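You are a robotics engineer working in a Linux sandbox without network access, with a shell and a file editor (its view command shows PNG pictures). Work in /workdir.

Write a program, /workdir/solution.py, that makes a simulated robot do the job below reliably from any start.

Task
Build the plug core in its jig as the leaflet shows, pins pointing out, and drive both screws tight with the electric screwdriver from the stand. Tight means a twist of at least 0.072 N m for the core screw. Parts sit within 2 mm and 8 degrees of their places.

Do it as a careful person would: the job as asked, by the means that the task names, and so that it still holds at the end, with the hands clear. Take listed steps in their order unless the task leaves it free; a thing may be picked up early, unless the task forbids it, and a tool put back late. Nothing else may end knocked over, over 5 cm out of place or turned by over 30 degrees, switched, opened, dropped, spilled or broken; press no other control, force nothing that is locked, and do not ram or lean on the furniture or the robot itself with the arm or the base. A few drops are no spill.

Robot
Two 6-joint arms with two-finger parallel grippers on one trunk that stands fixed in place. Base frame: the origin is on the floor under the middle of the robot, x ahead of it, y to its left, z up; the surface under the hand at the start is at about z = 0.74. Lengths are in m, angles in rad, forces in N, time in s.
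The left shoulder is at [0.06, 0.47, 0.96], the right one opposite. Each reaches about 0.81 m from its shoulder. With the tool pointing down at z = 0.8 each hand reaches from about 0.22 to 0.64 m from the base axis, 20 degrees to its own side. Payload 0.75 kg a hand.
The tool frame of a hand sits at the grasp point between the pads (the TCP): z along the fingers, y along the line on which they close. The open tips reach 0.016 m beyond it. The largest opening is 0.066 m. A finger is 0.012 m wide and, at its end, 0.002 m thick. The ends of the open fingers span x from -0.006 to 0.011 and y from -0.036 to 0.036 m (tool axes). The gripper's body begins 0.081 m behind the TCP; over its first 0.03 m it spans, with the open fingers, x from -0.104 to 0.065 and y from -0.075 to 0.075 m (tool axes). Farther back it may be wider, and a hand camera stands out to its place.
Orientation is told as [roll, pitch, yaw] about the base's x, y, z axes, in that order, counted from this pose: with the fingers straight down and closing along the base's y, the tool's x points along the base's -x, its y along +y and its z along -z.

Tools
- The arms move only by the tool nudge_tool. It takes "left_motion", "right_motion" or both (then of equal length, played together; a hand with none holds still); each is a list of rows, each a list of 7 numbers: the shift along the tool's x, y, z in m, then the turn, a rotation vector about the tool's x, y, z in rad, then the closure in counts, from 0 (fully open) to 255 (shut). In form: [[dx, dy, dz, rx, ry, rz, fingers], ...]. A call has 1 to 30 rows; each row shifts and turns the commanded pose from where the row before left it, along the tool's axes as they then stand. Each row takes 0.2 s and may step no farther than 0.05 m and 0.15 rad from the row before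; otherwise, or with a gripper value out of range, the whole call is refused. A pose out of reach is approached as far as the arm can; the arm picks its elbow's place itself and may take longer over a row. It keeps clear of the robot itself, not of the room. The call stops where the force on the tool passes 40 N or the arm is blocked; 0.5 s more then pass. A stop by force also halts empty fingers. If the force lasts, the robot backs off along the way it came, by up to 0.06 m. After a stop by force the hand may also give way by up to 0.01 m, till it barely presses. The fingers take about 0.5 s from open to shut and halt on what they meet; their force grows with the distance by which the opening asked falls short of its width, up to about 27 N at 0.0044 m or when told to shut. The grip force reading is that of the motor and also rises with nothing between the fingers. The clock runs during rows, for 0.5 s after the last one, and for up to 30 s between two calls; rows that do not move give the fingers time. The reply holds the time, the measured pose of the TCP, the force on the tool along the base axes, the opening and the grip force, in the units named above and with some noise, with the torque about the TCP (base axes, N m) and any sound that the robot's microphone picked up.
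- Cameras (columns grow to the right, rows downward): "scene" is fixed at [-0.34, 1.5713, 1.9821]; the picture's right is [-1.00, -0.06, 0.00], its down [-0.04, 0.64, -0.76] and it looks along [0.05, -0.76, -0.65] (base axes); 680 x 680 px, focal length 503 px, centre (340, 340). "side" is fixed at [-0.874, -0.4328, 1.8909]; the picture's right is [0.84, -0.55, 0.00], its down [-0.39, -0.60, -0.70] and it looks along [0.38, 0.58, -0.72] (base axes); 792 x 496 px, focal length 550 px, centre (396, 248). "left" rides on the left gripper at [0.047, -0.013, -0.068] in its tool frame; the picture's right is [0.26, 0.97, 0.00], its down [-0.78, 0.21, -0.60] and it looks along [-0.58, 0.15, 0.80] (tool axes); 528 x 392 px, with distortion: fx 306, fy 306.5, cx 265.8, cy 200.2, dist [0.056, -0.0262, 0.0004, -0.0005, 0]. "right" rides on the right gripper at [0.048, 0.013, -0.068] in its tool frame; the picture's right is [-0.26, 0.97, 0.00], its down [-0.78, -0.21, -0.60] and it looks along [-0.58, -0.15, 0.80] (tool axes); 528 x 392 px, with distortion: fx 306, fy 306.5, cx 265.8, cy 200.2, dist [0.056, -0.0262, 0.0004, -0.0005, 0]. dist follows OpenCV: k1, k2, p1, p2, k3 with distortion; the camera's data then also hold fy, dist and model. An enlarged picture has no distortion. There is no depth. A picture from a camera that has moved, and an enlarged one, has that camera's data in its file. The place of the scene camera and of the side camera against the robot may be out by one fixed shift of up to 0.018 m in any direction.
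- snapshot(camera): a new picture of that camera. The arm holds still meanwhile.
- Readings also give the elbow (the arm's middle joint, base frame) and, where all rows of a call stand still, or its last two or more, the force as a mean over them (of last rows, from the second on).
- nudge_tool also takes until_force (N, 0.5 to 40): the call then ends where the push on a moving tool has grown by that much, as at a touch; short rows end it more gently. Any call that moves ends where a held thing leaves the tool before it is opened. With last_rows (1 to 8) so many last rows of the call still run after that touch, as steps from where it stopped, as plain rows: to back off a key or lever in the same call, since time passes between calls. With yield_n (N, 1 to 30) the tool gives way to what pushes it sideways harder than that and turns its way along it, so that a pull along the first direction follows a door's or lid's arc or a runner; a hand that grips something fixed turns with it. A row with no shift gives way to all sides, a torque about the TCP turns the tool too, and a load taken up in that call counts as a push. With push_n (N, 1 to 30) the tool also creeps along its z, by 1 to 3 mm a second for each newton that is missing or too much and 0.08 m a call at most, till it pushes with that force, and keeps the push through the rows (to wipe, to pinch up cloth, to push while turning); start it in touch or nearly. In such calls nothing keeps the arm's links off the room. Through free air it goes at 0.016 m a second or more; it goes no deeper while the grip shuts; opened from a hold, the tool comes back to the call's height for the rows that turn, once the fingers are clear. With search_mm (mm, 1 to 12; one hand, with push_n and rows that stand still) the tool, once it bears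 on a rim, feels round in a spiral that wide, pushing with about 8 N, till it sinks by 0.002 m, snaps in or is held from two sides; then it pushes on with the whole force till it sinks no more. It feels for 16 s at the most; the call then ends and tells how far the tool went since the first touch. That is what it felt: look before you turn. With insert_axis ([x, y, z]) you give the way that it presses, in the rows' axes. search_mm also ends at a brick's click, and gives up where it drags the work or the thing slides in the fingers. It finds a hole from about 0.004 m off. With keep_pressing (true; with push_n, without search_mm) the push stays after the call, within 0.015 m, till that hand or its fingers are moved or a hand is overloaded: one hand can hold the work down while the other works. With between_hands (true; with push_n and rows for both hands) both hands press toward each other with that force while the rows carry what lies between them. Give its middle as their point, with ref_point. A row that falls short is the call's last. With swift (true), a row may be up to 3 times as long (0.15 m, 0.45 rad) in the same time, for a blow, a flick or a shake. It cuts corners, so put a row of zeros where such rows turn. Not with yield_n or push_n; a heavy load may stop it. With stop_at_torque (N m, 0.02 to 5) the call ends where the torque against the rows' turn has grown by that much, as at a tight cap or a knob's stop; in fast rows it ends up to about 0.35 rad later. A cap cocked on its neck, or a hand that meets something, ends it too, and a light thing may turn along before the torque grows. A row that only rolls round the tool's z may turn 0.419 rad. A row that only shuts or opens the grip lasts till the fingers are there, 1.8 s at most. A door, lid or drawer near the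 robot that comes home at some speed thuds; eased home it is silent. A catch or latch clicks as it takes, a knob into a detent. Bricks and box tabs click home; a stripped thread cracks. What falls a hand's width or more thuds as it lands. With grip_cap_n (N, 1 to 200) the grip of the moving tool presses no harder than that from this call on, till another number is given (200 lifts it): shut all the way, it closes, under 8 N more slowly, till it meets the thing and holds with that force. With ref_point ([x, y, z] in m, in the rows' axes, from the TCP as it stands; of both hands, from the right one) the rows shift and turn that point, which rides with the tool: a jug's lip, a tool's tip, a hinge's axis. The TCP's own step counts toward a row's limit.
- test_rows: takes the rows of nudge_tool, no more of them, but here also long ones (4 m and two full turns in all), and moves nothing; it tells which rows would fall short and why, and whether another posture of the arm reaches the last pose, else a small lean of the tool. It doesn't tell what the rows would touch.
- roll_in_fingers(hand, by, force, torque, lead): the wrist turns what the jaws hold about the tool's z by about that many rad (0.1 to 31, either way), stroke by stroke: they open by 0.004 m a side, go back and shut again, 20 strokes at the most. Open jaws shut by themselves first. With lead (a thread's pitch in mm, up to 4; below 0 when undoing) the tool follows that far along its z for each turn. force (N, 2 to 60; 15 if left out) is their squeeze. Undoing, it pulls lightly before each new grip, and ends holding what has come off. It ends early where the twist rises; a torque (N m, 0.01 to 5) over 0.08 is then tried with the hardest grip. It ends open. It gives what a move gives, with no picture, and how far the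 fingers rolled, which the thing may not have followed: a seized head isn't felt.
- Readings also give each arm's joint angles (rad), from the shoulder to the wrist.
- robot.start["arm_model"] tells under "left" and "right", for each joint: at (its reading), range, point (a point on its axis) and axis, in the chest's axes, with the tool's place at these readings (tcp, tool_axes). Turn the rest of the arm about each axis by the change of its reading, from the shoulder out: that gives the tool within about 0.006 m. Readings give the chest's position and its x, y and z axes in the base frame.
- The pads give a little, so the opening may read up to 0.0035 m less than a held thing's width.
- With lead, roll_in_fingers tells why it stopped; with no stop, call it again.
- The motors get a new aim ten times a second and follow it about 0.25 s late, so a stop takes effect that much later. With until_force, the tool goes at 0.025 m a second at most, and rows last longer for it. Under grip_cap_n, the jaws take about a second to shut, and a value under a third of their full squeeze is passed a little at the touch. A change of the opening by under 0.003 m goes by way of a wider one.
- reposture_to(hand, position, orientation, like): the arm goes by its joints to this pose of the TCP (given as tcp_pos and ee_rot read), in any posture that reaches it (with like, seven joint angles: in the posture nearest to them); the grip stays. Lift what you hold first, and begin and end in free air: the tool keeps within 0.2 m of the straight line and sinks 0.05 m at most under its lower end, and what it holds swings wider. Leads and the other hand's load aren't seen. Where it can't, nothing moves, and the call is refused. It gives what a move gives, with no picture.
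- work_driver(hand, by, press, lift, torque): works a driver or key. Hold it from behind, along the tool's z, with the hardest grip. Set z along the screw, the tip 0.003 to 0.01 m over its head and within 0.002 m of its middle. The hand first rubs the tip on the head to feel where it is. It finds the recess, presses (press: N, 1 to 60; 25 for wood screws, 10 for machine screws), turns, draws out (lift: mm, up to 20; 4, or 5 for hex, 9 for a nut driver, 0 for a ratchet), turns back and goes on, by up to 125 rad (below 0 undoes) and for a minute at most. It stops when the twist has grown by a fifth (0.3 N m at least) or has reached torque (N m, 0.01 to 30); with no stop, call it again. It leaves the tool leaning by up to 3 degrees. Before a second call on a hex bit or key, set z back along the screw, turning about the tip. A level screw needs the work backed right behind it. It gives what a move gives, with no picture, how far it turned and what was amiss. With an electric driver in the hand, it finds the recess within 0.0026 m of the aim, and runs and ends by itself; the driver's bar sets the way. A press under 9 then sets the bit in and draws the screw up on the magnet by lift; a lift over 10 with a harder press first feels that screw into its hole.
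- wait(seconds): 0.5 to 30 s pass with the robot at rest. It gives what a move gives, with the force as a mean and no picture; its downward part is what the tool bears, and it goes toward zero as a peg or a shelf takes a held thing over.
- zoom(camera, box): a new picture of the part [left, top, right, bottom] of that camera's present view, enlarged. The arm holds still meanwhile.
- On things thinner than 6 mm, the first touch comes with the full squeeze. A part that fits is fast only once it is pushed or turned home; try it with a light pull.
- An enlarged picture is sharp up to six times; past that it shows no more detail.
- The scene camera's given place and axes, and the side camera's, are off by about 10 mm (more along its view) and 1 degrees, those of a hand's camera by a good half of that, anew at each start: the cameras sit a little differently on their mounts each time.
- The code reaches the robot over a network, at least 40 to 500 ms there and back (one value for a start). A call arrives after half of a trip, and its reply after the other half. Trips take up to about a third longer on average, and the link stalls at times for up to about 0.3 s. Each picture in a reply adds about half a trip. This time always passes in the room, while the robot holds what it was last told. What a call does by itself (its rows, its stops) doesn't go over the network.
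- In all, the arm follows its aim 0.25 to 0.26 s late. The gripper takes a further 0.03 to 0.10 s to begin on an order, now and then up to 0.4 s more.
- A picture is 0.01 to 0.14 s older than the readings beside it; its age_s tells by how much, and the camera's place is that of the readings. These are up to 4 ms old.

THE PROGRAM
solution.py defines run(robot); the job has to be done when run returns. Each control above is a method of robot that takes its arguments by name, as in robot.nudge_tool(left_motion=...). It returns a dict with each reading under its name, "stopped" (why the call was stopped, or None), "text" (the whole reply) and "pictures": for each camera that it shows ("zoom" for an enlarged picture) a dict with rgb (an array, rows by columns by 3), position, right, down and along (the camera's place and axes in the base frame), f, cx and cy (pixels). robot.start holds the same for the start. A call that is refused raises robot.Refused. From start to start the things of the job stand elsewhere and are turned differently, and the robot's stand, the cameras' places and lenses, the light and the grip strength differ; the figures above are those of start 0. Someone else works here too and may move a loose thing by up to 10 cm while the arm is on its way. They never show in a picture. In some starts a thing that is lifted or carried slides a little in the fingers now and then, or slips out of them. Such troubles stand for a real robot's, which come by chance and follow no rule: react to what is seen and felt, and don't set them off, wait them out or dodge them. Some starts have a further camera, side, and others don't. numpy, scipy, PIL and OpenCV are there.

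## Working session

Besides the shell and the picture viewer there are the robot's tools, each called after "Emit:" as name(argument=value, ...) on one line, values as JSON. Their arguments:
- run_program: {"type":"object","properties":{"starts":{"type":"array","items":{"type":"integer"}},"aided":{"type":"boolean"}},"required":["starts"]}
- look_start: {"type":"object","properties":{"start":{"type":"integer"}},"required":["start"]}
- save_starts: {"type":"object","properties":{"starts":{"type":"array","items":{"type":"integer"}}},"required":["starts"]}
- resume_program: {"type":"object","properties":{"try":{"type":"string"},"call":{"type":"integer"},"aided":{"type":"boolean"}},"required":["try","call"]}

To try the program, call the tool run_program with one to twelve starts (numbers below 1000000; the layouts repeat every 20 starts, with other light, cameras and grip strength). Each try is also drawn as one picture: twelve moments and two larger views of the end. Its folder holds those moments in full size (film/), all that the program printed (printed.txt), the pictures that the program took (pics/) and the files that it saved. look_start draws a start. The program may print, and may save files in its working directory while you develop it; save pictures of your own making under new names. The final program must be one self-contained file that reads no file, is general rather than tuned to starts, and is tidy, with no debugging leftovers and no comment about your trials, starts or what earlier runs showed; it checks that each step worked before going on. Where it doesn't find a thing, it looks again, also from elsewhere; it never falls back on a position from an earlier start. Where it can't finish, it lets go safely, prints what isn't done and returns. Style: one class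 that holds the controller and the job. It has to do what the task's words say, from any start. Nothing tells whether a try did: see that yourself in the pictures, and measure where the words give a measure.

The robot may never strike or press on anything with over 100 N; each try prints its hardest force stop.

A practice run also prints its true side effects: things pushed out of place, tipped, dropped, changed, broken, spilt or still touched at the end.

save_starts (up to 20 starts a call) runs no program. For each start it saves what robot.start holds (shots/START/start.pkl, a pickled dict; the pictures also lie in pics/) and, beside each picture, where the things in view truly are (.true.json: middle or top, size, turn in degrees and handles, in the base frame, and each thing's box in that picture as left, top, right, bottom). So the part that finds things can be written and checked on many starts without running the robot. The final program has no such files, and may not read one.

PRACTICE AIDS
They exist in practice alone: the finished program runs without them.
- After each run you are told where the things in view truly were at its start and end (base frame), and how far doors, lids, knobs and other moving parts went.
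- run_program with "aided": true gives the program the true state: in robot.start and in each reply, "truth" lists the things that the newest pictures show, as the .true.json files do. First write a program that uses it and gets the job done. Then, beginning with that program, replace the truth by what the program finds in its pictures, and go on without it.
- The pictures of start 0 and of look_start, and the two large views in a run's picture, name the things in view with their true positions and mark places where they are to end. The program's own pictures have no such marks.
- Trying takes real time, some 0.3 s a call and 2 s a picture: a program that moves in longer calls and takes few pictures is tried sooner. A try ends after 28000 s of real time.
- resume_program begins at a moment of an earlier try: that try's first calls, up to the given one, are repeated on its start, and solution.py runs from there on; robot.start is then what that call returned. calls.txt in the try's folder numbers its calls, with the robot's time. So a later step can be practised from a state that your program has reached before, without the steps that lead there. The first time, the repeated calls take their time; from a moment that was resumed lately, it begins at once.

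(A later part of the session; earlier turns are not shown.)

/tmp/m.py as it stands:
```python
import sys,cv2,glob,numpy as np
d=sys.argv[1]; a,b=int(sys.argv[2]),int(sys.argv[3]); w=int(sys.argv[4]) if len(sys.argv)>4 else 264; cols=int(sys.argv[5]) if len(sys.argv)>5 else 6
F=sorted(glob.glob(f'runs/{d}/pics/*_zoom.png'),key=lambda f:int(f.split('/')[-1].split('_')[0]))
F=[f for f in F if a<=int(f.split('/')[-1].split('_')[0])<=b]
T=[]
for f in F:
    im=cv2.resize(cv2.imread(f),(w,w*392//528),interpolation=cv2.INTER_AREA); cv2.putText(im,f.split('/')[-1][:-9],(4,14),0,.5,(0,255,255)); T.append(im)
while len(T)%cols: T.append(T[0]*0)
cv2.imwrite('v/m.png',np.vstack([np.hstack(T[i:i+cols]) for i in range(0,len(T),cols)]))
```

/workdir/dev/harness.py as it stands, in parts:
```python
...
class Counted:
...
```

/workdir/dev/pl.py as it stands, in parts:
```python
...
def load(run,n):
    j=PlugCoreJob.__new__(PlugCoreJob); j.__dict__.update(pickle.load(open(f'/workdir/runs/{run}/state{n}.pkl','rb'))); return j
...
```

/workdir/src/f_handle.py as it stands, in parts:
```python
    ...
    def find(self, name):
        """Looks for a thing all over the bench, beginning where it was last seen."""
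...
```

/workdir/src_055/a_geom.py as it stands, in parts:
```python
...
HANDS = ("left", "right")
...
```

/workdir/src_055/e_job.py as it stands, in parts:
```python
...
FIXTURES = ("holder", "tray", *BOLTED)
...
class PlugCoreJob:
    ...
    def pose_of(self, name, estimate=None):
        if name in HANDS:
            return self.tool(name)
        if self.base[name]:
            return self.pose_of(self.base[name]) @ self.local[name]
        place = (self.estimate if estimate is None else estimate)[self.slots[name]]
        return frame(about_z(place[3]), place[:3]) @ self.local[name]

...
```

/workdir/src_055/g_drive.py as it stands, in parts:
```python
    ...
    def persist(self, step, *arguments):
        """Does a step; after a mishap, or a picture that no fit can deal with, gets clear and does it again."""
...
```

Emit:
run_program(starts=[1000,1001,1002,1003,1004,1005,1006,1007,1033,1053,1036,1029])

```text
start 1000: the program ran to its end; ended at 1252 s after 760 calls; force stops 0; side effects: none; picture: runs/060_start1000/film.png
truly, at the start (base frame, m): core shell middle [0.313, 0.408, 0.75], turned -3.0 degrees; core cover middle [0.378, 0.303, 0.752], turned 104.0 degrees; contact fork middle [0.329, 0.112, 0.752], turned -96.0 degrees; contact fork middle [0.323, 0.061, 0.752], turned -96.0 degrees; divider middle [0.318, 0.007, 0.752], turned -96.0 degrees; prong carrier middle [0.281, 0.078, 0.752], turned -96.0 degrees; electric cross screwdriver middle [0.489, -0.08, 0.899], turned -90.0 degrees; shell tray middle [0.345, 0.354, 0.747], turned -74.0 degrees; way bar (green end pushed in: it drives in; red: o middle [0.484, -0.08, 0.848], slid to 0.005 (shut -0.005, open 0.005); core parts holder middle [0.301, 0.063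, 0.745], turned -96.0 degrees; electric cross screwdriver shaft middle [0.49, -0.08, 0.795], turned to 0.0 degrees (shut 0.0, open 360.0); core leaflet middle [0.667, 0.237, 0.873], turned -107.0 degrees; socket face middle [0.459, 0.607, 0.75], turned -90.0 degrees; safety shutter middle [0.39, 0.607, 0.75], turned -90.0 degrees; cord inlet middle [0.325, 0.607, 0.755], turned -90.0 degrees; socket face middle [0.459, 0.665, 0.75], turned -90.0 degrees
truly, at the end (base frame, m): core shell middle [0.42, 0.135, 0.758], turned -91.0 degrees; core cover middle [0.42, 0.136, 0.768], turned -92.0 degrees; prong carrier middle [0.42, 0.104, 0.764], turned -92.0 degrees; core screw middle [0.437, 0.139, 0.769], turned 27.0 degrees; core screw middle [0.404, 0.14, 0.769], turned 36.0 degrees; cord inlet middle [0.325, 0.607, 0.755], turned -90.0 degrees; rocker switch middle [0.325, 0.665, 0.765], turned -90.0 degrees; safety shutter middle [0.39, 0.607, 0.75], turned -90.0 degrees; safety shutter middle [0.39, 0.665, 0.75], turned -90.0 degrees; socket face middle [0.459, 0.607, 0.75], turned -90.0 degrees; strip parts tray middle [0.395, 0.665, 0.747], turned -90.0 degrees; surge module middle [0.325, 0.723, 0.754], turned -90.0 degrees; shell tray middle [0.345, 0.354, 0.747], turned -74.0 degrees; socket face middle [0.459, 0.665, 0.75], turned -90.0 degrees; safety shutter middle [0.39, 0.723, 0.75], turned -90.0 degrees; gasket middle [0.448, -0.692, 0.747], turned -90.0 degrees
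truly, parts that move: way bar (green end pushed in: it drives in; red: o slides from -5 (shut) to 5 (open) mm: 5 at the start, 5 to 5 on the way, 5 at the end; electric cross screwdriver shaft turns from 0 (shut) to 360 (open) degrees: 0 at the start, -9977 to 0.1 on the way, -9977 at the end
The plug core is built and both screws are tight.

start 1001: the program ran to its end; ended at 1067 s after 359 calls; force stops 0; side effects: none; picture: runs/060_start1001/film.png
truly, at the start (base frame, m): core shell middle [0.449, 0.352, 0.75], turned -117.0 degrees; core cover middle [0.398, 0.282, 0.752], turned -112.0 degrees; contact fork middle [0.392, 0.044, 0.752], turned -84.0 degrees; contact fork middle [0.397, -0.008, 0.752], turned -84.0 degrees; divider middle [0.403, -0.062, 0.752], turned -84.0 degrees; thermal cutout middle [0.576, 0.27, 0.748], turned -86.0 degrees; prong carrier middle [0.352, 0.001, 0.752], turned -84.0 degrees; core screw middle [0.357, -0.044, 0.755], turned -84.0 degrees; core screw middle [0.36, -0.076, 0.755], turned -84.0 degrees; shell tray middle [0.416, 0.326, 0.747], turned -112.0 degrees; core parts holder middle [0.375, -0.01, 0.745], turned -84.0 degrees; electric cross screwdriver middle [0.589, -0.08, 0.899], turned -90.0 degrees; way bar (green end pushed in: it drives in; red: o middle [0.584, -0.08, 0.848], slid to 0.005 (shut -0.005, open 0.005); core leaflet middle [0.72, 0.229, 0.873], turned -89.0 degrees; electric cross screwdriver shaft middle [0.59, -0.08, 0.795], turned to 0.0 degrees (shut 0.0, open 360.0)
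truly, at the end (base frame, m): core shell middle [0.436, 0.16, 0.746], turned -115.0 degrees; core cover middle [0.398, 0.282, 0.752], turned -112.0 degrees; contact fork middle [0.392, 0.044, 0.752], turned -84.0 degrees; thermal cutout middle [0.576, 0.27, 0.748], turned -86.0 degrees; cord inlet middle [0.425, 0.607, 0.755], turned -90.0 degrees; rocker switch middle [0.425, 0.665, 0.765], turned -90.0 degrees; safety shutter middle [0.49, 0.607, 0.75], turned -90.0 degrees; surge module middle [0.425, 0.723, 0.754], turned -90.0 degrees; safety shutter middle [0.49, 0.665, 0.75], turned -90.0 degrees; shell tray middle [0.416, 0.326, 0.747], turned -112.0 degrees; strip parts tray middle [0.495, 0.665, 0.747], turned -90.0 degrees; socket face middle [0.559, 0.607, 0.75], turned -90.0 degrees; safety shutter middle [0.49, 0.723, 0.75], turned -90.0 degrees; gasket middle [0.548, -0.692, 0.747], turned -90.0 degrees; socket face middle [0.559, 0.665, 0.75], turned -90.0 degrees; housing tray middle [0.59, -0.65, 0.747], turned -90.0 degrees
truly, parts that move: way bar (green end pushed in: it drives in; red: o slides from -5 (shut) to 5 (open) mm: 5 at the start, 5 to 5 on the way, 5 at the end; electric cross screwdriver shaft turns from 0 (shut) to 360 (open) degrees: 0 at the start, 0 to 0 on the way, 0 at the end
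Mishap: stopped in row 17 (left hand): the held thing left the tool; the commanded pose is now the measured one
Mishap: the shell is nowhere to be seen
Mishap: the shell is nowhere to be seen
Mishap: the shell is nowhere to be seen
Cannot go on: too many mishaps in one step
Not done: the shell is not fitted; the first fork is not fitted; the second fork is not fitted; the divider is not fitted; the cutout is not fitted; the carrier is not fitted; the cover is not fitted; the first screw is not fitted; the second screw is not fitted; the first screw is not tight; the second screw is not tight

start 1002: the program ran to its end; ended at 1243 s after 907 calls; force stops 0; side effects: none; picture: runs/060_start1002/film.png
truly, at the start (base frame, m): core shell middle [0.426, 0.254, 0.75], turned -149.0 degrees; core cover middle [0.46, 0.173, 0.752], turned -59.0 degrees; contact fork middle [0.4, -0.082, 0.752], turned -87.0 degrees; contact fork middle [0.403, -0.134, 0.752], turned -87.0 degrees; divider middle [0.407, -0.188, 0.752], turned -87.0 degrees; thermal cutout middle [0.468, -0.263, 0.748], turned 56.0 degrees; prong carrier middle [0.359, -0.124, 0.752], turned -87.0 degrees; core screw middle [0.363, -0.201, 0.755], turned -87.0 degrees; electric cross screwdriver middle [0.589, -0.23, 0.899], turned -90.0 degrees; way bar (green end pushed in: it drives in; red: o middle [0.584, -0.23, 0.848], slid to 0.005 (shut -0.005, open 0.005); core parts holder middle [0.382, -0.135, 0.745], turned -87.0 degrees; shell tray middle [0.435, 0.214, 0.747], turned -59.0 degrees; electric cross screwdriver shaft middle [0.59, -0.23, 0.795], turned to 0.0 degrees (shut 0.0, open 360.0)
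truly, at the end (base frame, m): core shell middle [0.52, -0.015, 0.758], turned -91.0 degrees; core cover middle [0.52, -0.014, 0.768], turned -91.0 degrees; contact fork middle [0.527, -0.017, 0.764], turned -90.0 degrees; contact fork middle [0.513, -0.016, 0.764], turned -90.0 degrees; divider middle [0.52, -0.016, 0.764], turned -90.0 degrees; thermal cutout middle [0.52, 0.004, 0.764], turned 87.0 degrees; prong carrier middle [0.519, -0.046, 0.764], turned -92.0 degrees; core screw middle [0.537, -0.011, 0.769], turned 44.0 degrees; core screw middle [0.504, -0.01, 0.769], turned -43.0 degrees; rocker switch middle [0.425, 0.515, 0.765], turned -90.0 degrees; surge module middle [0.425, 0.573, 0.754], turned -90.0 degrees; cord inlet middle [0.425, 0.457, 0.755], turned -90.0 degrees; safety shutter middle [0.49, 0.515, 0.75], turned -90.0 degrees; safety shutter middle [0.49, 0.573, 0.75], turned -90.0 degrees; safety shutter middle [0.49, 0.457, 0.75], turned -90.0 degrees; strip parts tray middle [0.495, 0.515, 0.747], turned -90.0 degrees
truly, parts that move: way bar (green end pushed in: it drives in; red: o slides from -5 (shut) to 5 (open) mm: 5 at the start, 5 to 5 on the way, 5 at the end; electric cross screwdriver shaft turns from 0 (shut) to 360 (open) degrees: 0 at the start, -9114.8 to 0 on the way, -9114.7 at the end
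The plug core is built and both screws are tight.

start 1003: the program ran to its end; ended at 1392 s after 920 calls; force stops 0; side effects: none; picture: runs/060_start1003/film.png
truly, at the start (base frame, m): core shell middle [0.394, 0.273, 0.75], turned -95.0 degrees; core cover middle [0.379, 0.154, 0.752], turned -170.0 degrees; contact fork middle [0.343, -0.129, 0.752], turned -83.0 degrees; contact fork middle [0.35, -0.18, 0.752], turned -83.0 degrees; divider middle [0.356, -0.234, 0.752], turned -83.0 degrees; thermal cutout middle [0.465, 0.01, 0.748], turned 13.0 degrees; prong carrier middle [0.304, -0.173, 0.752], turned -83.0 degrees; electric cross screwdriver middle [0.439, -0.18, 0.899], turned -90.0 degrees; way bar (green end pushed in: it drives in; red: o middle [0.434, -0.18, 0.848], slid to 0.005 (shut -0.005, open 0.005); electric cross screwdriver shaft middle [0.44, -0.18, 0.795], turned to 0.0 degrees (shut 0.0, open 360.0); core parts holder middle [0.328, -0.183, 0.745], turned -83.0 degrees; shell tray middle [0.39, 0.226, 0.747], turned -95.0 degrees; core leaflet middle [0.635, -0.005, 0.873], turned -89.0 degrees
truly, at the end (base frame, m): core shell middle [0.37, 0.034, 0.758], turned -90.0 degrees; core cover middle [0.37, 0.036, 0.768], turned -90.0 degrees; contact fork middle [0.377, 0.033, 0.764], turned -90.0 degrees; contact fork middle [0.363, 0.033, 0.764], turned -90.0 degrees; divider middle [0.37, 0.034, 0.764], turned -90.0 degrees; thermal cutout middle [0.37, 0.053, 0.764], turned 89.0 degrees; prong carrier middle [0.37, 0.004, 0.764], turned -91.0 degrees; core screw middle [0.387, 0.039, 0.769], turned 63.0 degrees; core screw middle [0.354, 0.039, 0.769], turned 36.0 degrees; rocker switch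 middle [0.275, 0.565, 0.765], turned -90.0 degrees; cord inlet middle [0.275, 0.507, 0.755], turned -90.0 degrees; safety shutter middle [0.34, 0.507, 0.75], turned -90.0 degrees; safety shutter middle [0.34, 0.565, 0.75], turned -90.0 degrees; surge module middle [0.275, 0.623, 0.754], turned -90.0 degrees; strip parts tray middle [0.345, 0.565, 0.747], turned -90.0 degrees; safety shutter middle [0.34, 0.623, 0.75], turned -90.0 degrees
truly, parts that move: way bar (green end pushed in: it drives in; red: o slides from -5 (shut) to 5 (open) mm: 5 at the start, 5 to 5 on the way, 5 at the end; electric cross screwdriver shaft turns from 0 (shut) to 360 (open) degrees: 0 at the start, -9708.3 to 0 on the way, -9708.3 at the end
The plug core is built and both screws are tight.

start 1004: the program ran to its end; ended at 986 s after 766 calls; force stops 0; side effects: none; picture: runs/060_start1004/film.png
truly, at the start (base frame, m): core shell middle [0.292, 0.093, 0.75], turned -93.0 degrees; core cover middle [0.286, -0.002, 0.752], turned -93.0 degrees; contact fork middle [0.393, -0.173, 0.752], turned -81.0 degrees; contact fork middle [0.401, -0.225, 0.752], turned -81.0 degrees; divider middle [0.41, -0.278, 0.752], turned -81.0 degrees; thermal cutout middle [0.273, -0.175, 0.748], turned 170.0 degrees; prong carrier middle [0.356, -0.219, 0.752], turned -81.0 degrees; core screw middle [0.363, -0.263, 0.755], turned -81.0 degrees; core screw middle [0.368, -0.295, 0.755], turned -81.0 degrees; shell tray middle [0.289, 0.046, 0.747], turned -93.0 degrees; electric cross screwdriver middle [0.489, -0.28, 0.899], turned -90.0 degrees; way bar (green end pushed in: it drives in; red: o middle [0.484, -0.28, 0.848], slid to 0.005 (shut -0.005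, open 0.005); electric cross screwdriver shaft middle [0.49, -0.28, 0.795], turned to 0.0 degrees (shut 0.0, open 360.0); core parts holder middle [0.38, -0.228, 0.745], turned -81.0 degrees; core leaflet middle [0.65, 0.12, 0.873], turned -106.0 degrees
truly, at the end (base frame, m): core shell middle [0.42, -0.066, 0.758], turned -90.0 degrees; core cover middle [0.42, -0.065, 0.768], turned -91.0 degrees; contact fork middle [0.427, -0.067, 0.764], turned -89.0 degrees; contact fork middle [0.413, -0.067, 0.764], turned -90.0 degrees; divider middle [0.42, -0.066, 0.764], turned -89.0 degrees; thermal cutout middle [0.42, -0.047, 0.764], turned 89.0 degrees; prong carrier middle [0.42, -0.096, 0.764], turned -90.0 degrees; core screw middle [0.437, -0.061, 0.769], turned 11.0 degrees; core screw middle [0.404, -0.061, 0.769], turned 26.0 degrees; rocker switch middle [0.325, 0.465, 0.765], turned -90.0 degrees; surge module middle [0.325, 0.523, 0.754], turned -90.0 degrees; safety shutter middle [0.39, 0.523, 0.75], turned -90.0 degrees; cord inlet middle [0.325, 0.407, 0.755], turned -90.0 degrees; safety shutter middle [0.39, 0.465, 0.75], turned -90.0 degrees; strip parts tray middle [0.395, 0.465, 0.747], turned -90.0 degrees; socket face middle [0.459, 0.523, 0.75], turned -90.0 degrees
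truly, parts that move: way bar (green end pushed in: it drives in; red: o slides from -5 (shut) to 5 (open) mm: 5 at the start, 5 to 5 on the way, 5 at the end; electric cross screwdriver shaft turns from 0 (shut) to 360 (open) degrees: 0 at the start, -8632.2 to 0 on the way, -8632.2 at the end
Mishap: there is no room for that grip on the first screw
The plug core is built and both screws are tight.

start 1005: the program ran to its end; ended at 1191 s after 854 calls; force stops 0; side effects: none; picture: runs/060_start1005/film.png
truly, at the start (base frame, m): core shell middle [0.429, 0.208, 0.75], turned 178.0 degrees; core cover middle [0.388, 0.094, 0.752], turned -105.0 degrees; contact fork middle [0.409, -0.202, 0.752], turned -78.0 degrees; contact fork middle [0.42, -0.252, 0.752], turned -78.0 degrees; divider middle [0.431, -0.305, 0.752], turned -78.0 degrees; thermal cutout middle [0.503, -0.364, 0.748], turned -55.0 degrees; prong carrier middle [0.374, -0.249, 0.752], turned -78.0 degrees; electric cross screwdriver middle [0.539, -0.28, 0.899], turned -90.0 degrees; way bar (green end pushed in: it drives in; red: o middle [0.534, -0.28, 0.848], slid to 0.005 (shut -0.005, open 0.005); core parts holder middle [0.398, -0.257, 0.745], turned -78.0 degrees; shell tray middle [0.401, 0.14, 0.747], turned -105.0 degrees
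truly, at the end (base frame, m): core shell middle [0.47, -0.065, 0.758], turned -90.0 degrees; core cover middle [0.47, -0.065, 0.768], turned -91.0 degrees; contact fork middle [0.476, -0.067, 0.764], turned -90.0 degrees; contact fork middle [0.463, -0.067, 0.764], turned -90.0 degrees; divider middle [0.47, -0.066, 0.764], turned -90.0 degrees; prong carrier middle [0.47, -0.096, 0.764], turned -91.0 degrees; core screw middle [0.486, -0.06, 0.769], turned -12.0 degrees; core screw middle [0.453, -0.06, 0.769], turned 62.0 degrees; rocker switch middle [0.375, 0.465, 0.765], turned -90.0 degrees; surge module middle [0.375, 0.523, 0.754], turned -90.0 degrees; cord inlet middle [0.375, 0.407, 0.755], turned -90.0 degrees; safety shutter middle [0.44, 0.523, 0.75], turned -90.0 degrees; safety shutter middle [0.44, 0.465, 0.75], turned -90.0 degrees; strip parts tray middle [0.445, 0.465, 0.747], turned -90.0 degrees; safety shutter middle [0.44, 0.407, 0.75], turned -90.0 degrees; socket face middle [0.509, 0.523, 0.75], turned -90.0 degrees
truly, parts that move: way bar (green end pushed in: it drives in; red: o slides from -5 (shut) to 5 (open) mm: 5 at the start, 5 to 5 on the way, 5 at the end; electric cross screwdriver shaft turns from 0 (shut) to 360 (open) degrees: 0 at the start, -9075 to 0 on the way, -9075 at the end
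The plug core is built and both screws are tight.

start 1006: the program ran to its end; ended at 1000 s after 701 calls; force stops 0; side effects: none; picture: runs/060_start1006/film.png
truly, at the start (base frame, m): core shell middle [0.361, 0.267, 0.75], turned -80.0 degrees; core cover middle [0.377, 0.174, 0.752], turned -80.0 degrees; contact fork middle [0.345, -0.164, 0.752], turned -112.0 degrees; contact fork middle [0.326, -0.213, 0.752], turned -112.0 degrees; divider middle [0.307, -0.263, 0.752], turned -112.0 degrees; thermal cutout middle [0.409, -0.186, 0.748], turned 169.0 degrees; prong carrier middle [0.29, -0.184, 0.752], turned -112.0 degrees; core screw middle [0.274, -0.226, 0.755], turned -112.0 degrees; core screw middle [0.262, -0.256, 0.755], turned -112.0 degrees; electric cross screwdriver middle [0.489, -0.23, 0.899], turned -90.0 degrees; way bar (green end pushed in: it drives in; red: o middle [0.484, -0.23, 0.848], slid to 0.005 (shut -0.005, open 0.005); electric cross screwdriver shaft middle [0.49, -0.23, 0.795], turned to 0.0 degrees (shut 0.0, open 360.0); core parts holder middle [0.306, -0.205, 0.745], turned -112.0 degrees; shell tray middle [0.369, 0.221, 0.747], turned -80.0 degrees; core leaflet middle [0.642, -0.03, 0.873], turned -85.0 degrees
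truly, at the end (base frame, m): core shell middle [0.42, -0.015, 0.758], turned -90.0 degrees; core cover middle [0.42, -0.014, 0.768], turned -89.0 degrees; contact fork middle [0.427, -0.017, 0.764], turned -90.0 degrees; contact fork middle [0.413, -0.017, 0.764], turned -89.0 degrees; divider middle [0.42, -0.016, 0.764], turned -90.0 degrees; thermal cutout middle [0.42, 0.003, 0.764], turned -90.0 degrees; prong carrier middle [0.42, -0.046, 0.764], turned -91.0 degrees; core screw middle [0.437, -0.01, 0.769], turned -63.0 degrees; core screw middle [0.404, -0.01, 0.769], turned 83.0 degrees; rocker switch middle [0.325, 0.515, 0.765], turned -90.0 degrees; surge module middle [0.325, 0.573, 0.754], turned -90.0 degrees; cord inlet middle [0.325, 0.458, 0.755], turned -90.0 degrees; safety shutter middle [0.39, 0.515, 0.75], turned -90.0 degrees; safety shutter middle [0.39, 0.573, 0.75], turned -90.0 degrees; safety shutter middle [0.39, 0.457, 0.75], turned -90.0 degrees; strip parts tray middle [0.395, 0.515, 0.747], turned -90.0 degrees
truly, parts that move: way bar (green end pushed in: it drives in; red: o slides from -5 (shut) to 5 (open) mm: 5 at the start, 5 to 5 on the way, 5 at the end; electric cross screwdriver shaft turns from 0 (shut) to 360 (open) degrees: 0 at the start, -9796.7 to 0 on the way, -9796.7 at the end
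The plug core is built and both screws are tight.

start 1007: the program ran to its end; ended at 994 s after 704 calls; force stops 0; side effects: none; picture: runs/060_start1007/film.png
truly, at the start (base frame, m): core shell middle [0.373, 0.324, 0.75], turned -95.0 degrees; core cover middle [0.389, 0.23, 0.752], turned 53.0 degrees; divider middle [0.299, -0.241, 0.752], turned -97.0 degrees; prong carrier middle [0.264, -0.168, 0.752], turned -97.0 degrees; electric cross screwdriver middle [0.439, -0.18, 0.899], turned -90.0 degrees; way bar (green end pushed in: it drives in; red: o middle [0.434, -0.18, 0.848], slid to 0.005 (shut -0.005, open 0.005); electric cross screwdriver shaft middle [0.44, -0.18, 0.795], turned to 0.0 degrees (shut 0.0, open 360.0); core parts holder middle [0.284, -0.184, 0.745], turned -97.0 degrees; shell tray middle [0.369, 0.277, 0.747], turned -95.0 degrees; core leaflet middle [0.615, 0.152, 0.873], turned -77.0 degrees
truly, at the end (base frame, m): core shell middle [0.37, 0.034, 0.758], turned -90.0 degrees; core cover middle [0.37, 0.036, 0.768], turned -89.0 degrees; divider middle [0.37, 0.034, 0.764], turned 90.0 degrees; prong carrier middle [0.37, 0.004, 0.764], turned -91.0 degrees; core screw middle [0.387, 0.04, 0.769], turned 22.0 degrees; core screw middle [0.354, 0.039, 0.769], turned -37.0 degrees; rocker switch middle [0.275, 0.565, 0.765], turned -90.0 degrees; cord inlet middle [0.275, 0.507, 0.755], turned -90.0 degrees; safety shutter middle [0.34, 0.507, 0.75], turned -90.0 degrees; safety shutter middle [0.34, 0.565, 0.75], turned -90.0 degrees; strip parts tray middle [0.345, 0.565, 0.747], turned -90.0 degrees; surge module middle [0.275, 0.623, 0.754], turned -90.0 degrees; socket face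 middle [0.409, 0.507, 0.75], turned -90.0 degrees; socket face middle [0.409, 0.565, 0.75], turned -90.0 degrees; safety shutter middle [0.34, 0.623, 0.75], turned -90.0 degrees; socket face middle [0.409, 0.623, 0.75], turned -90.0 degrees
truly, parts that move: way bar (green end pushed in: it drives in; red: o slides from -5 (shut) to 5 (open) mm: 5 at the start, 5 to 5 on the way, 5 at the end; electric cross screwdriver shaft turns from 0 (shut) to 360 (open) degrees: 0 at the start, -9239.1 to 0 on the way, -9239 at the end
The plug core is built and both screws are tight.

start 1033: the program ran to its end; ended at 1143 s after 780 calls; force stops 0; side effects: none; picture: runs/060_start1033/film.png
truly, at the start (base frame, m): core shell middle [0.352, 0.277, 0.75], turned -71.0 degrees; core cover middle [0.374, 0.173, 0.752], turned -113.0 degrees; contact fork middle [0.409, -0.136, 0.752], turned -62.0 degrees; contact fork middle [0.433, -0.182, 0.752], turned -62.0 degrees; divider middle [0.458, -0.23, 0.752], turned -62.0 degrees; thermal cutout middle [0.426, -0.05, 0.748], turned -4.0 degrees; prong carrier middle [0.388, -0.191, 0.752], turned -62.0 degrees; core screw middle [0.409, -0.231, 0.755], turned -62.0 degrees; core screw middle [0.424, -0.259, 0.755], turned -62.0 degrees; electric cross screwdriver middle [0.539, -0.18, 0.899], turned -90.0 degrees; core parts holder middle [0.414, -0.192, 0.745], turned -62.0 degrees; shell tray middle [0.368, 0.232, 0.747], turned -71.0 degrees; core leaflet middle [0.668, 0.11, 0.873], turned -102.0 degrees
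truly, at the end (base frame, m): core shell middle [0.47, 0.035, 0.758], turned -91.0 degrees; core cover middle [0.47, 0.036, 0.768], turned -89.0 degrees; contact fork middle [0.477, 0.033, 0.764], turned -90.0 degrees; contact fork middle [0.463, 0.034, 0.764], turned -91.0 degrees; divider middle [0.47, 0.035, 0.764], turned -91.0 degrees; thermal cutout middle [0.47, 0.054, 0.764], turned -91.0 degrees; prong carrier middle [0.469, 0.004, 0.764], turned -95.0 degrees; core screw middle [0.487, 0.04, 0.769], turned 114.0 degrees; core screw middle [0.454, 0.04, 0.769], turned -19.0 degrees; rocker switch middle [0.375, 0.565, 0.765], turned -90.0 degrees; cord inlet middle [0.375, 0.508, 0.755], turned -90.0 degrees; surge module middle [0.375, 0.623, 0.754], turned -90.0 degrees; safety shutter middle [0.44, 0.507, 0.75], turned -90.0 degrees; safety shutter middle [0.44, 0.565, 0.75], turned -90.0 degrees; strip parts tray middle [0.445, 0.565, 0.747], turned -90.0 degrees; safety shutter middle [0.44, 0.623, 0.75], turned -90.0 degrees
truly, parts that move: way bar (green end pushed in: it drives in; red: o slides from -5 (shut) to 5 (open) mm: 5 at the start, 5 to 5 on the way, 5 at the end; electric cross screwdriver shaft turns from 0 (shut) to 360 (open) degrees: 0 at the start, -8624.9 to 0 on the way, -8624.9 at the end
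The plug core is built and both screws are tight.

start 1053: the program ran to its end; ended at 1141 s after 778 calls; force stops 0; side effects: none; picture: runs/060_start1053/film.png
truly, at the start (base frame, m): core shell middle [0.352, 0.277, 0.75], turned -71.0 degrees; core cover middle [0.374, 0.173, 0.752], turned -113.0 degrees; contact fork middle [0.409, -0.136, 0.752], turned -62.0 degrees; contact fork middle [0.433, -0.182, 0.752], turned -62.0 degrees; divider middle [0.458, -0.23, 0.752], turned -62.0 degrees; thermal cutout middle [0.426, -0.05, 0.748], turned -4.0 degrees; prong carrier middle [0.388, -0.191, 0.752], turned -62.0 degrees; core screw middle [0.409, -0.231, 0.755], turned -62.0 degrees; core screw middle [0.424, -0.259, 0.755], turned -62.0 degrees; electric cross screwdriver middle [0.539, -0.18, 0.899], turned -90.0 degrees; way bar (green end pushed in: it drives in; red: o middle [0.534, -0.18, 0.848], slid to 0.005 (shut -0.005, open 0.005); shell tray middle [0.368, 0.232, 0.747], turned -71.0 degrees; core parts holder middle [0.414, -0.192, 0.745], turned -62.0 degrees; core leaflet middle [0.668, 0.11, 0.873], turned -102.0 degrees
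truly, at the end (base frame, m): core shell middle [0.47, 0.035, 0.758], turned -91.0 degrees; core cover middle [0.47, 0.036, 0.768], turned -90.0 degrees; contact fork middle [0.477, 0.034, 0.764], turned -90.0 degrees; thermal cutout middle [0.47, 0.054, 0.764], turned -91.0 degrees; prong carrier middle [0.47, 0.004, 0.764], turned -91.0 degrees; core screw middle [0.487, 0.04, 0.769], turned 115.0 degrees; core screw middle [0.454, 0.04, 0.769], turned -13.0 degrees; rocker switch middle [0.375, 0.565, 0.765], turned -90.0 degrees; cord inlet middle [0.375, 0.507, 0.755], turned -90.0 degrees; surge module middle [0.375, 0.623, 0.754], turned -90.0 degrees; safety shutter middle [0.44, 0.507, 0.75], turned -90.0 degrees; safety shutter middle [0.44, 0.565, 0.75], turned -90.0 degrees; strip parts tray middle [0.445, 0.565, 0.747], turned -90.0 degrees; safety shutter middle [0.44, 0.623, 0.75], turned -90.0 degrees; socket face middle [0.509, 0.507, 0.75], turned -90.0 degrees; socket face middle [0.509, 0.565, 0.75], turned -90.0 degrees
truly, parts that move: way bar (green end pushed in: it drives in; red: o slides from -5 (shut) to 5 (open) mm: 5 at the start, 5 to 5 on the way, 5 at the end; electric cross screwdriver shaft turns from 0 (shut) to 360 (open) degrees: 0 at the start, -9880 to 0 on the way, -9880 at the end
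The plug core is built and both screws are tight.

start 1036: the program ran to its end; ended at 1404 s after 863 calls; force stops 0; side effects: none; picture: runs/060_start1036/film.png
truly, at the start (base frame, m): core shell middle [0.342, 0.274, 0.75], turned -19.0 degrees; core cover middle [0.273, 0.204, 0.752], turned 130.0 degrees; contact fork middle [0.25, -0.006, 0.752], turned -79.0 degrees; contact fork middle [0.26, -0.057, 0.752], turned -79.0 degrees; divider middle [0.27, -0.11, 0.752], turned -79.0 degrees; thermal cutout middle [0.416, -0.078, 0.748], turned -152.0 degrees; core screw middle [0.229, -0.128, 0.755], turned -79.0 degrees; electric cross screwdriver middle [0.439, -0.18, 0.899], turned -90.0 degrees; core leaflet middle [0.553, 0.143, 0.873], turned -93.0 degrees; shell tray middle [0.312, 0.251, 0.747], turned -111.0 degrees; way bar (green end pushed in: it drives in; red: o middle [0.434, -0.18, 0.848], slid to 0.005 (shut -0.005, open 0.005); core parts holder middle [0.238, -0.061, 0.745], turned -79.0 degrees; electric cross screwdriver shaft middle [0.44, -0.18, 0.795], turned to 0.0 degrees (shut 0.0, open 360.0); socket face middle [0.409, 0.507, 0.75], turned -90.0 degrees; safety shutter middle [0.34, 0.507, 0.75], turned -90.0 degrees; cord inlet middle [0.275, 0.507, 0.755], turned -90.0 degrees
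truly, at the end (base frame, m): core shell middle [0.37, 0.035, 0.758], turned -91.0 degrees; core cover middle [0.37, 0.036, 0.768], turned -90.0 degrees; contact fork middle [0.377, 0.033, 0.764], turned -90.0 degrees; contact fork middle [0.363, 0.033, 0.764], turned -91.0 degrees; divider middle [0.37, 0.034, 0.764], turned 90.0 degrees; prong carrier middle [0.37, 0.004, 0.764], turned -91.0 degrees; core screw middle [0.387, 0.039, 0.769], turned 29.0 degrees; core screw middle [0.354, 0.04, 0.769], turned 59.0 degrees; rocker switch middle [0.275, 0.565, 0.765], turned -90.0 degrees; cord inlet middle [0.275, 0.507, 0.755], turned -90.0 degrees; safety shutter middle [0.34, 0.507, 0.75], turned -90.0 degrees; safety shutter middle [0.34, 0.565, 0.75], turned -90.0 degrees; strip parts tray middle [0.345, 0.565, 0.747], turned -90.0 degrees; surge module middle [0.275, 0.623, 0.754], turned -90.0 degrees; socket face middle [0.409, 0.507, 0.75], turned -90.0 degrees; socket face middle [0.409, 0.565, 0.75], turned -90.0 degrees
truly, parts that move: way bar (green end pushed in: it drives in; red: o slides from -5 (shut) to 5 (open) mm: 5 at the start, 5 to 5 on the way, 5 at the end; electric cross screwdriver shaft turns from 0 (shut) to 360 (open) degrees: 0 at the start, -9523.7 to 0 on the way, -9523.7 at the end
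The plug core is built and both screws are tight.

start 1029: the program ran to its end; ended at 1403 s after 879 calls; force stops 0; side effects: none; picture: runs/060_start1029/film.png
truly, at the start (base frame, m): core shell middle [0.484, 0.32, 0.75], turned -81.0 degrees; core cover middle [0.478, 0.201, 0.752], turned 36.0 degrees; contact fork middle [0.467, -0.114, 0.752], turned -104.0 degrees; contact fork middle [0.455, -0.165, 0.752], turned -104.0 degrees; divider middle [0.442, -0.217, 0.752], turned -104.0 degrees; thermal cutout middle [0.341, 0.152, 0.748], turned 40.0 degrees; prong carrier middle [0.415, -0.141, 0.752], turned -104.0 degrees; core screw middle [0.404, -0.185, 0.755], turned -104.0 degrees; core screw middle [0.396, -0.216, 0.755], turned -104.0 degrees; electric cross screwdriver middle [0.539, -0.18, 0.899], turned -90.0 degrees; shell tray middle [0.463, 0.254, 0.747], turned -101.0 degrees; way bar (green end pushed in: it drives in; red: o middle [0.534, -0.18, 0.848], slid to 0.005 (shut -0.005, open 0.005); core parts holder middle [0.433, -0.159, 0.745], turned -104.0 degrees
truly, at the end (base frame, m): core shell middle [0.47, 0.035, 0.758], turned -90.0 degrees; core cover middle [0.47, 0.036, 0.768], turned -90.0 degrees; contact fork middle [0.477, 0.033, 0.764], turned -90.0 degrees; thermal cutout middle [0.47, 0.054, 0.764], turned 91.0 degrees; prong carrier middle [0.469, 0.004, 0.764], turned -92.0 degrees; core screw middle [0.486, 0.04, 0.769], turned 126.0 degrees; core screw middle [0.453, 0.04, 0.769], turned 9.0 degrees; rocker switch middle [0.375, 0.565, 0.765], turned -90.0 degrees; cord inlet middle [0.375, 0.507, 0.755], turned -90.0 degrees; surge module middle [0.375, 0.623, 0.754],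 turned -90.0 degrees; safety shutter middle [0.44, 0.507, 0.75], turned -90.0 degrees; safety shutter middle [0.44, 0.565, 0.75], turned -90.0 degrees; strip parts tray middle [0.445, 0.565, 0.747], turned -90.0 degrees; safety shutter middle [0.44, 0.623, 0.75], turned -90.0 degrees; socket face middle [0.509, 0.507, 0.75], turned -90.0 degrees; socket face middle [0.509, 0.565, 0.75], turned -90.0 degrees
truly, parts that move: way bar (green end pushed in: it drives in; red: o slides from -5 (shut) to 5 (open) mm: 5 at the start, 5 to 5 on the way, 5 at the end; electric cross screwdriver shaft turns from 0 (shut) to 360 (open) degrees: 0 at the start, -8918.5 to 0 on the way, -8918.3 at the end
The plug core is built and both screws are tight.
```

```bash
cd /workdir && cp -r src src_060 && cp solution.py solution_060.py; grep -n -i "stop\|left the" runs/060_start1001/calls.txt | head; ls runs/060_start1001/pics/*_zoom.png | sed 's/.*\///; s/_zoom.png//' | sort -n | tr '\n' ' '; echo; grep zoom runs/060_start1001/calls.txt | cut -d' ' -f1 | tr '\n' ' '; python /tmp/m.py 060_start1001 85 185 220 7
```

```text
007 010 011 012 013 014 015 018 020 026 028 029 030 031 032 033 035 037 040 047 054 061 064 071 078 081 082 083 084 085 086 091 094 098 102 133 134 135 136 137 139 140 143 144 145 146 147 151 153 157 159 160 161 162 165 166 167 170 172 175 177 178 180 185 189 192 197 203 209 213 214 215 216 221 223 225 230 233 240 241 242 244 247 251 253 255 256 257 258 261 264 266 269 272 276 277 281 284 289 295 300 304 305 310 312 314 317 320 326 327 328 329 330 332 333 334 335 338 340 343 346 347 349 350 351 354 356 359 361 365 371 372 374 379 384 390 394 396 400 402 406 409 
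6 8 9 10 11 12 13 15 17 21 23 24 25 26 27 28 29 31 33 38 43 48 50 55 60 62 63 64 65 66 67 71 73 76 80 108 109 110 111 112 113 114 116 117 118 119 120 123 125 128 130 131 132 133 135 136 137 139 141 144 146 147 148 152 156 158 163 168 173 177 178 179 180 184 186 188 192 195 201 202 203 205 208 211 213 215 216 217 218 220 223 225 228 230 234 235 239 241 246 251 256 260 261 265 267 269 272 275 280 281 282 283 284 286 287 288 289 291 293 296 299 300 302 303 304 306 308 311 313 317 322 323 325 330 335 340 344 346 350 352 355 358 
```

View /workdir/v/m.png

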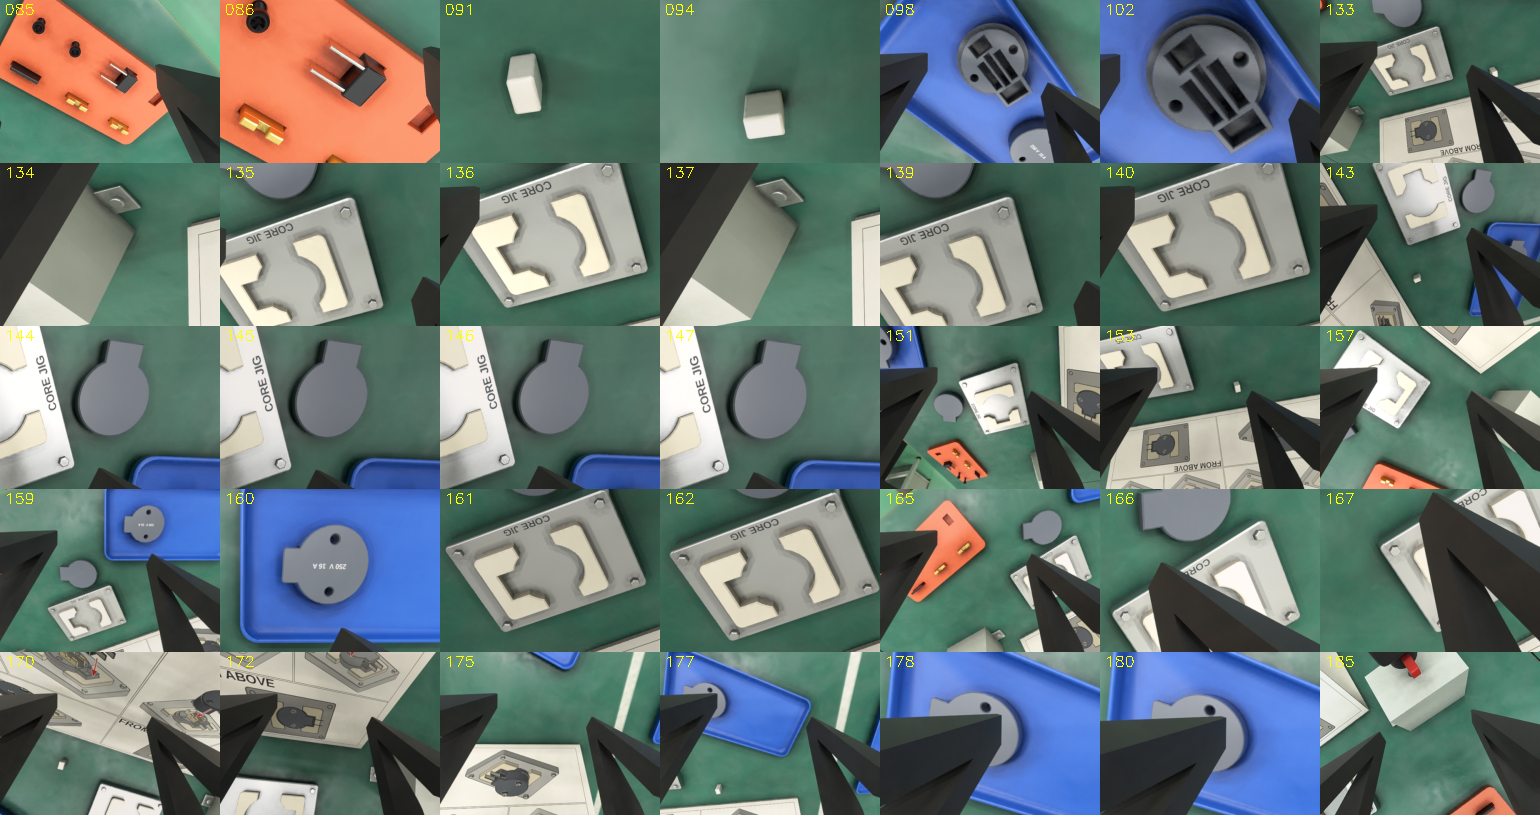

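```bash
cd /workdir && sed -n 95,110p runs/060_start1001/calls.txt; cat runs/060_start1001/pics/000_left.json; cat > dev/x.py <<'E'
import json
def run(robot):
    c=Counted(robot); NCALL[0]=107
    c.start=dict(robot.start,pictures={h:dict(json.load(open(f'/workdir/runs/060_start1001/pics/000_{h}.json')),rgb=np.zeros((392,528,0))) for h in HANDS})
    s=Dev(c); s.limit=time.time()-T0+700
    s.persist(s.survey)
    for n in FIXTURES: s.persist(s.find,n)
    s.last_seen['shell']=np.array([.5,.16,.8])
    if 'shell' in s.base: print('early',ps(s.pose_of('shell'))); del s.base['shell']
    try: s.find('shell'); s.persist(s.fit,'shell')
    except Exception: print(traceback.format_exc()[-300:])
    print(s.done)
E
./mk x
```

```text
95 214.8 s nudge_tool
96 215.7 s nudge_tool
97 216.5 s nudge_tool
98 217.4 s nudge_tool
99 221.5 s nudge_tool
100 222.3 s reposture_to
101 223.2 s nudge_tool
102 224.0 s nudge_tool
103 226.9 s nudge_tool
104 227.7 s nudge_tool
105 228.6 s nudge_tool
106 229.8 s nudge_tool
107 235.3 s nudge_tool
108 235.4 s zoom
109 236.1 s zoom
110 241.8 s zoom
{"position": [0.3226, 0.1813, 1.0872], "right": [-0.2535, 0.9672, 0.0184], "down": [0.7849, 0.1946, 0.5883], "along": [0.5654, 0.1635, -0.8085], "f": 306.0, "cx": 265.8, "cy": 200.2, "fy": 306.5, "dist": [0.056, -0.0262, 0.0004, -0.0005, 0], "model": "radial", "age_s": 0.069}
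```

Emit:
resume_program(try="060_start1001", call=107, aided=true)

```text
start 1001: the program ran to its end; ended at 577 s after 121 calls; force stops 0; side effects: none; picture: runs/061_start1001/film.png
truly, at the start (base frame, m): core shell middle [0.449, 0.352, 0.75], turned -117.0 degrees; core cover middle [0.398, 0.282, 0.752], turned -112.0 degrees; contact fork middle [0.392, 0.044, 0.752], turned -84.0 degrees; contact fork middle [0.397, -0.008, 0.752], turned -84.0 degrees; divider middle [0.403, -0.062, 0.752], turned -84.0 degrees; thermal cutout middle [0.576, 0.27, 0.748], turned -86.0 degrees; prong carrier middle [0.352, 0.001, 0.752], turned -84.0 degrees; core screw middle [0.357, -0.044, 0.755], turned -84.0 degrees; core screw middle [0.36, -0.076, 0.755], turned -84.0 degrees; shell tray middle [0.416, 0.326, 0.747], turned -112.0 degrees; core parts holder middle [0.375, -0.01, 0.745], turned -84.0 degrees; electric cross screwdriver middle [0.589, -0.08, 0.899], turned -90.0 degrees; way bar (green end pushed in: it drives in; red: o middle [0.584, -0.08, 0.848], slid to 0.005 (shut -0.005, open 0.005); core leaflet middle [0.72, 0.229, 0.873], turned -89.0 degrees; electric cross screwdriver shaft middle [0.59, -0.08, 0.795], turned to 0.0 degrees (shut 0.0, open 360.0)
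truly, at the end (base frame, m): core shell middle [0.436, 0.16, 0.746], turned -115.0 degrees; core cover middle [0.398, 0.282, 0.752], turned -112.0 degrees; contact fork middle [0.392, 0.044, 0.752], turned -84.0 degrees; contact fork middle [0.397, -0.008, 0.752], turned -84.0 degrees; divider middle [0.403, -0.062, 0.752], turned -84.0 degrees; thermal cutout middle [0.576, 0.27, 0.748], turned -86.0 degrees; prong carrier middle [0.352, 0.001, 0.752], turned -84.0 degrees; core screw middle [0.357, -0.044, 0.755], turned -84.0 degrees; core screw middle [0.36, -0.076, 0.755], turned -84.0 degrees; core parts holder middle [0.375, -0.01, 0.745], turned -84.0 degrees; cord inlet middle [0.425, 0.607, 0.755], turned -90.0 degrees; rocker switch middle [0.425, 0.665, 0.765], turned -90.0 degrees; electric cross screwdriver middle [0.589, -0.08, 0.899], turned -90.0 degrees; safety shutter middle [0.49, 0.607, 0.75], turned -90.0 degrees; surge module middle [0.425, 0.723, 0.754], turned -90.0 degrees; safety shutter middle [0.49, 0.665, 0.75], turned -90.0 degrees
truly, parts that move: way bar (green end pushed in: it drives in; red: o slides from -5 (shut) to 5 (open) mm: 5 at the start, 5 to 5 on the way, 5 at the end; electric cross screwdriver shaft turns from 0 (shut) to 360 (open) degrees: 0 at the start, 0 to 0 on the way, 0 at the end
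ack (most recent call last):
  File "solution.py", line 2609, in run
    try: s.find('shell'); s.persist(s.fit,'shell')
         ~~~~~~^^^^^^^^^
  File "solution.py", line 1765, in find
    raise InterruptedError(f"the {name} is nowhere to be seen")
InterruptedError: the shell is nowhere to be seen

set()
```

```bash
cd /workdir && grep -E "recognise . shell" runs/061_start1001/log.txt | cut -c1-170 | tail -32
```

```text
[147]   recognise l shell [508.96 109.91] False shell 0.41/671 (1.7 4.5 -12.5 | -1.1 1.5 28.9) 1.0s
[150]   recognise l shell [430.98 159.91] False shell 0.70/866 (-0.2 -2.7 -6.3 | -11.6 -0.4 -9.3) 1.3s
[151]   recognise l shell [510.69 158.99] False shell 0.49/826 (-0.8 2.7 0.7 | 9.1 -2.6 16.0) 4.0s
[152]   recognise l shell [509.21 125.29] False shell 0.54/639 (0.2 -2.0 1.0 | 1.9 1.8 0.2) 4.0s
[155]   recognise l shell [633.96 464.06] False  0.4s
[158]   recognise l shell [526.5  176.32] False  0.3s
[158]   recognise l shell [506.93 113.46] False  0.3s
[158]   recognise l shell [546.6  121.15] False  0.3s
[160]   recognise l shell [496.18 125.14] False  0.4s
[163]   recognise l shell [624.52  47.79] False  0.3s
[163]   recognise l shell [521.2  164.48] False  0.3s
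[163]   recognise l shell [519.11 119.45] False  0.3s
[166]   recognise l shell [397.46 286.42] False shell 0.89/913 (-0.4 -0.8 1.9 | 1.1 0.1 -21.9) 1.2s
[167]   recognise l shell [505.2  168.29] False shell 0.48/716 (8.0 -5.7 -9.2 | 7.0 5.6 13.6) 5.4s
[168]   recognise l shell [509.84 113.32] False shell 0.44/738 (7.2 4.9 0.4 | 4.2 7.6 -18.5) 5.8s
[171]   recognise l shell [501.02  81.79] False shell 0.99/138 (3.1 4.2 -3.5 | -4.8 3.4 -0.2) 4.6s
[172]   recognise l shell [506.07 170.37] False shell 0.83/122 (-3.4 0.6 -4.7 | 4.0 3.7 1.6) 5.9s
[172]   recognise l shell [350.88  71.63] False  0.3s
[176]   recognise l shell [548.3  109.99] False  0.3s
[176]   recognise l shell [585.76  -7.67] False  0.4s
[179]   recognise l shell [564.86 492.79] False  0.4s
[182]   recognise l shell [389.15 280.38] False shell 0.89/621 (-2.3 -1.1 -9.8 | -14.4 14.1 -6.3) 4.7s
[183]   recognise l shell [398.87 289.75] False shell 0.88/650 (-2.3 0.7 -5.1 | -14.5 13.9 -6.5) 4.8s
[183]   recognise l shell [379.8  271.46] False  0.4s
[187]   recognise r shell [417.44 -37.87] False  0.3s
[187]   recognise r shell [410.16 -87.4 ] False  0.3s
[195]   recognise r shell [340.88 -76.  ] False  0.3s
[195]   recognise r shell [327.27 -58.16] False  0.3s
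[195]   recognise r shell [351.58 -90.99] False  0.3s
[212]   recognise l shell [403.27 276.41] False shell 0.91/881 (5.0 0.4 -4.2 | 19.8 1.4 7.8) 4.2s
[213]   recognise l shell [405.89 285.82] False shell 0.92/882 (-3.0 2.5 2.2 | -0.2 -0.3 7.8) 1.1s
[214]   recognise l shell [400.67 267.07] False shell 0.92/868 (5.5 1.2 -5.3 | 19.8 1.8 7.9) 4.3s
```

```bash
cd /workdir && grep -E "recognise . (shell|cover) \[4[234].\..* 1[567].\." runs/061_start1001/log.txt | cut -c1-170; python dev/ov.py 61 150; cat dev/rep* | head -40
```

```text
[135]   recognise l shell [432.36 154.76] False shell 0.66/845 (-5.5 5.0 0.3 | 0.9 1.6 16.3) 1.0s
[140]   recognise l shell [431.59 160.51] False shell 0.71/860 (0.5 1.7 -3.5 | -0.3 -7.0 8.9) 0.9s
[145]   recognise l shell [436.17 158.95] False shell 0.69/759 (4.0 0.1 -2.3 | 0.8 0.1 -9.1) 1.0s
[150]   recognise l shell [430.98 159.91] False shell 0.70/866 (-0.2 -2.7 -6.3 | -11.6 -0.4 -9.3) 1.3s
[153]   recognise l cover [430.76 161.38] True cover 0.69/872 (-0.1 -4.2 -5.9 | -11.8 -0.3 -9.3) 1.3s
cd /workdir; export OMP_NUM_THREADS=1 OPENBLAS_NUM_THREADS=1; python dev/rep.py 0 >/tmp/o0 2>&1 & python dev/rep.py 1 >/tmp/o1 2>&1; wait; sort /tmp/o0 /tmp/o1
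python -c "
import sys; sys.path[:0]=['dev']
from util import *
T=sum((pickle.load(open(f'/tmp/T{k}.pkl','rb')) for k in (0,1)),[]); save(T[:16],4)"
"""replay of scans after a large part was lost"""
import sys,re,os,time; sys.path[:0]=['/workdir','/workdir/dev']
from ov import *
from solution import *
import solution as S
import functools
@functools.cache
def files(d):
    ns=[int(l.split()[0]) for l in open(d+'/calls.txt') if l.split()[-1]=='zoom']; fs=sorted(glob.glob(d+'/pics/*_zoom.json'),key=lambda f:int(f.split('/')[-1].split('_')[0]))
    return dict(zip(ns,fs)) if len(ns)==len(fs) else {}
def shot(d,n):
    j=json.load(open(files(d)[n])); j['n']=n; return j
def full(d,j): return dict(j,rgb=cv2.imread(files(d)[j['n']][:-4]+'png')[...,::-1].copy())
class Fake:
    def __init__(s,d,wide,same,lens): s.d,s.wide,s.same=d,wide,same; s.start={'pictures':lens}
    def zoom(s,camera,box):
        w=s.wide; k=528/(box[2]-box[0]); f,cx,cy=w['f']*k,(w['cx']-box[0])*k,(w['cy']-box[1])*k; im=np.zeros((392,528,3),'u1')
        for j in sorted(s.same,key=lambda j:j['f']):
            q=f/j['f']; M=np.array([[q,0,cx-.5-q*(j['cx']-.5)],[0,q,cy-.5-q*(j['cy']-.5)]])
            cv2.warpAffine(full(s.d,j)['rgb'],M,(528,392),im,cv2.INTER_CUBIC,cv2.BORDER_TRANSPARENT)
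        return {'pictures':{'zoom':dict(w,rgb=im,f=f,cx=cx,cy=cy)}}
def cases(which=('shell','cover')):
    for d in sorted(glob.glob('/workdir/runs/0[3-9]*_start*')):
        if not os.path.exists(d+'/log.txt'): continue
        L=open(d+'/log.txt').read().split('\n'); held=None; st=None; seen=set(); cnt=0
        for l in L:
            m=re.match(r'\[(\d+)\] +(\S+) (.*)',l)
            if not m: continue
            n=int(m[1])
            if m[2]=='pinch': held=m[3].split()[0]; st=None
            if m[2]=='MISHAP' and held in which and st is None: st=n; cnt=0
            if m[2]=='recognise' and st and m[3].split()[1] in which:
                w=next((k for k in range(n,n-14,-1) if k in files(d) and shot(d,k)['f']<340),None)
                if w and w not in seen and cnt<14: seen.add(w); cnt+=1; yield d,st,w,{'l':'left','r':'right'}[m[3][0]],held
def job(d,st,w,hand):
```

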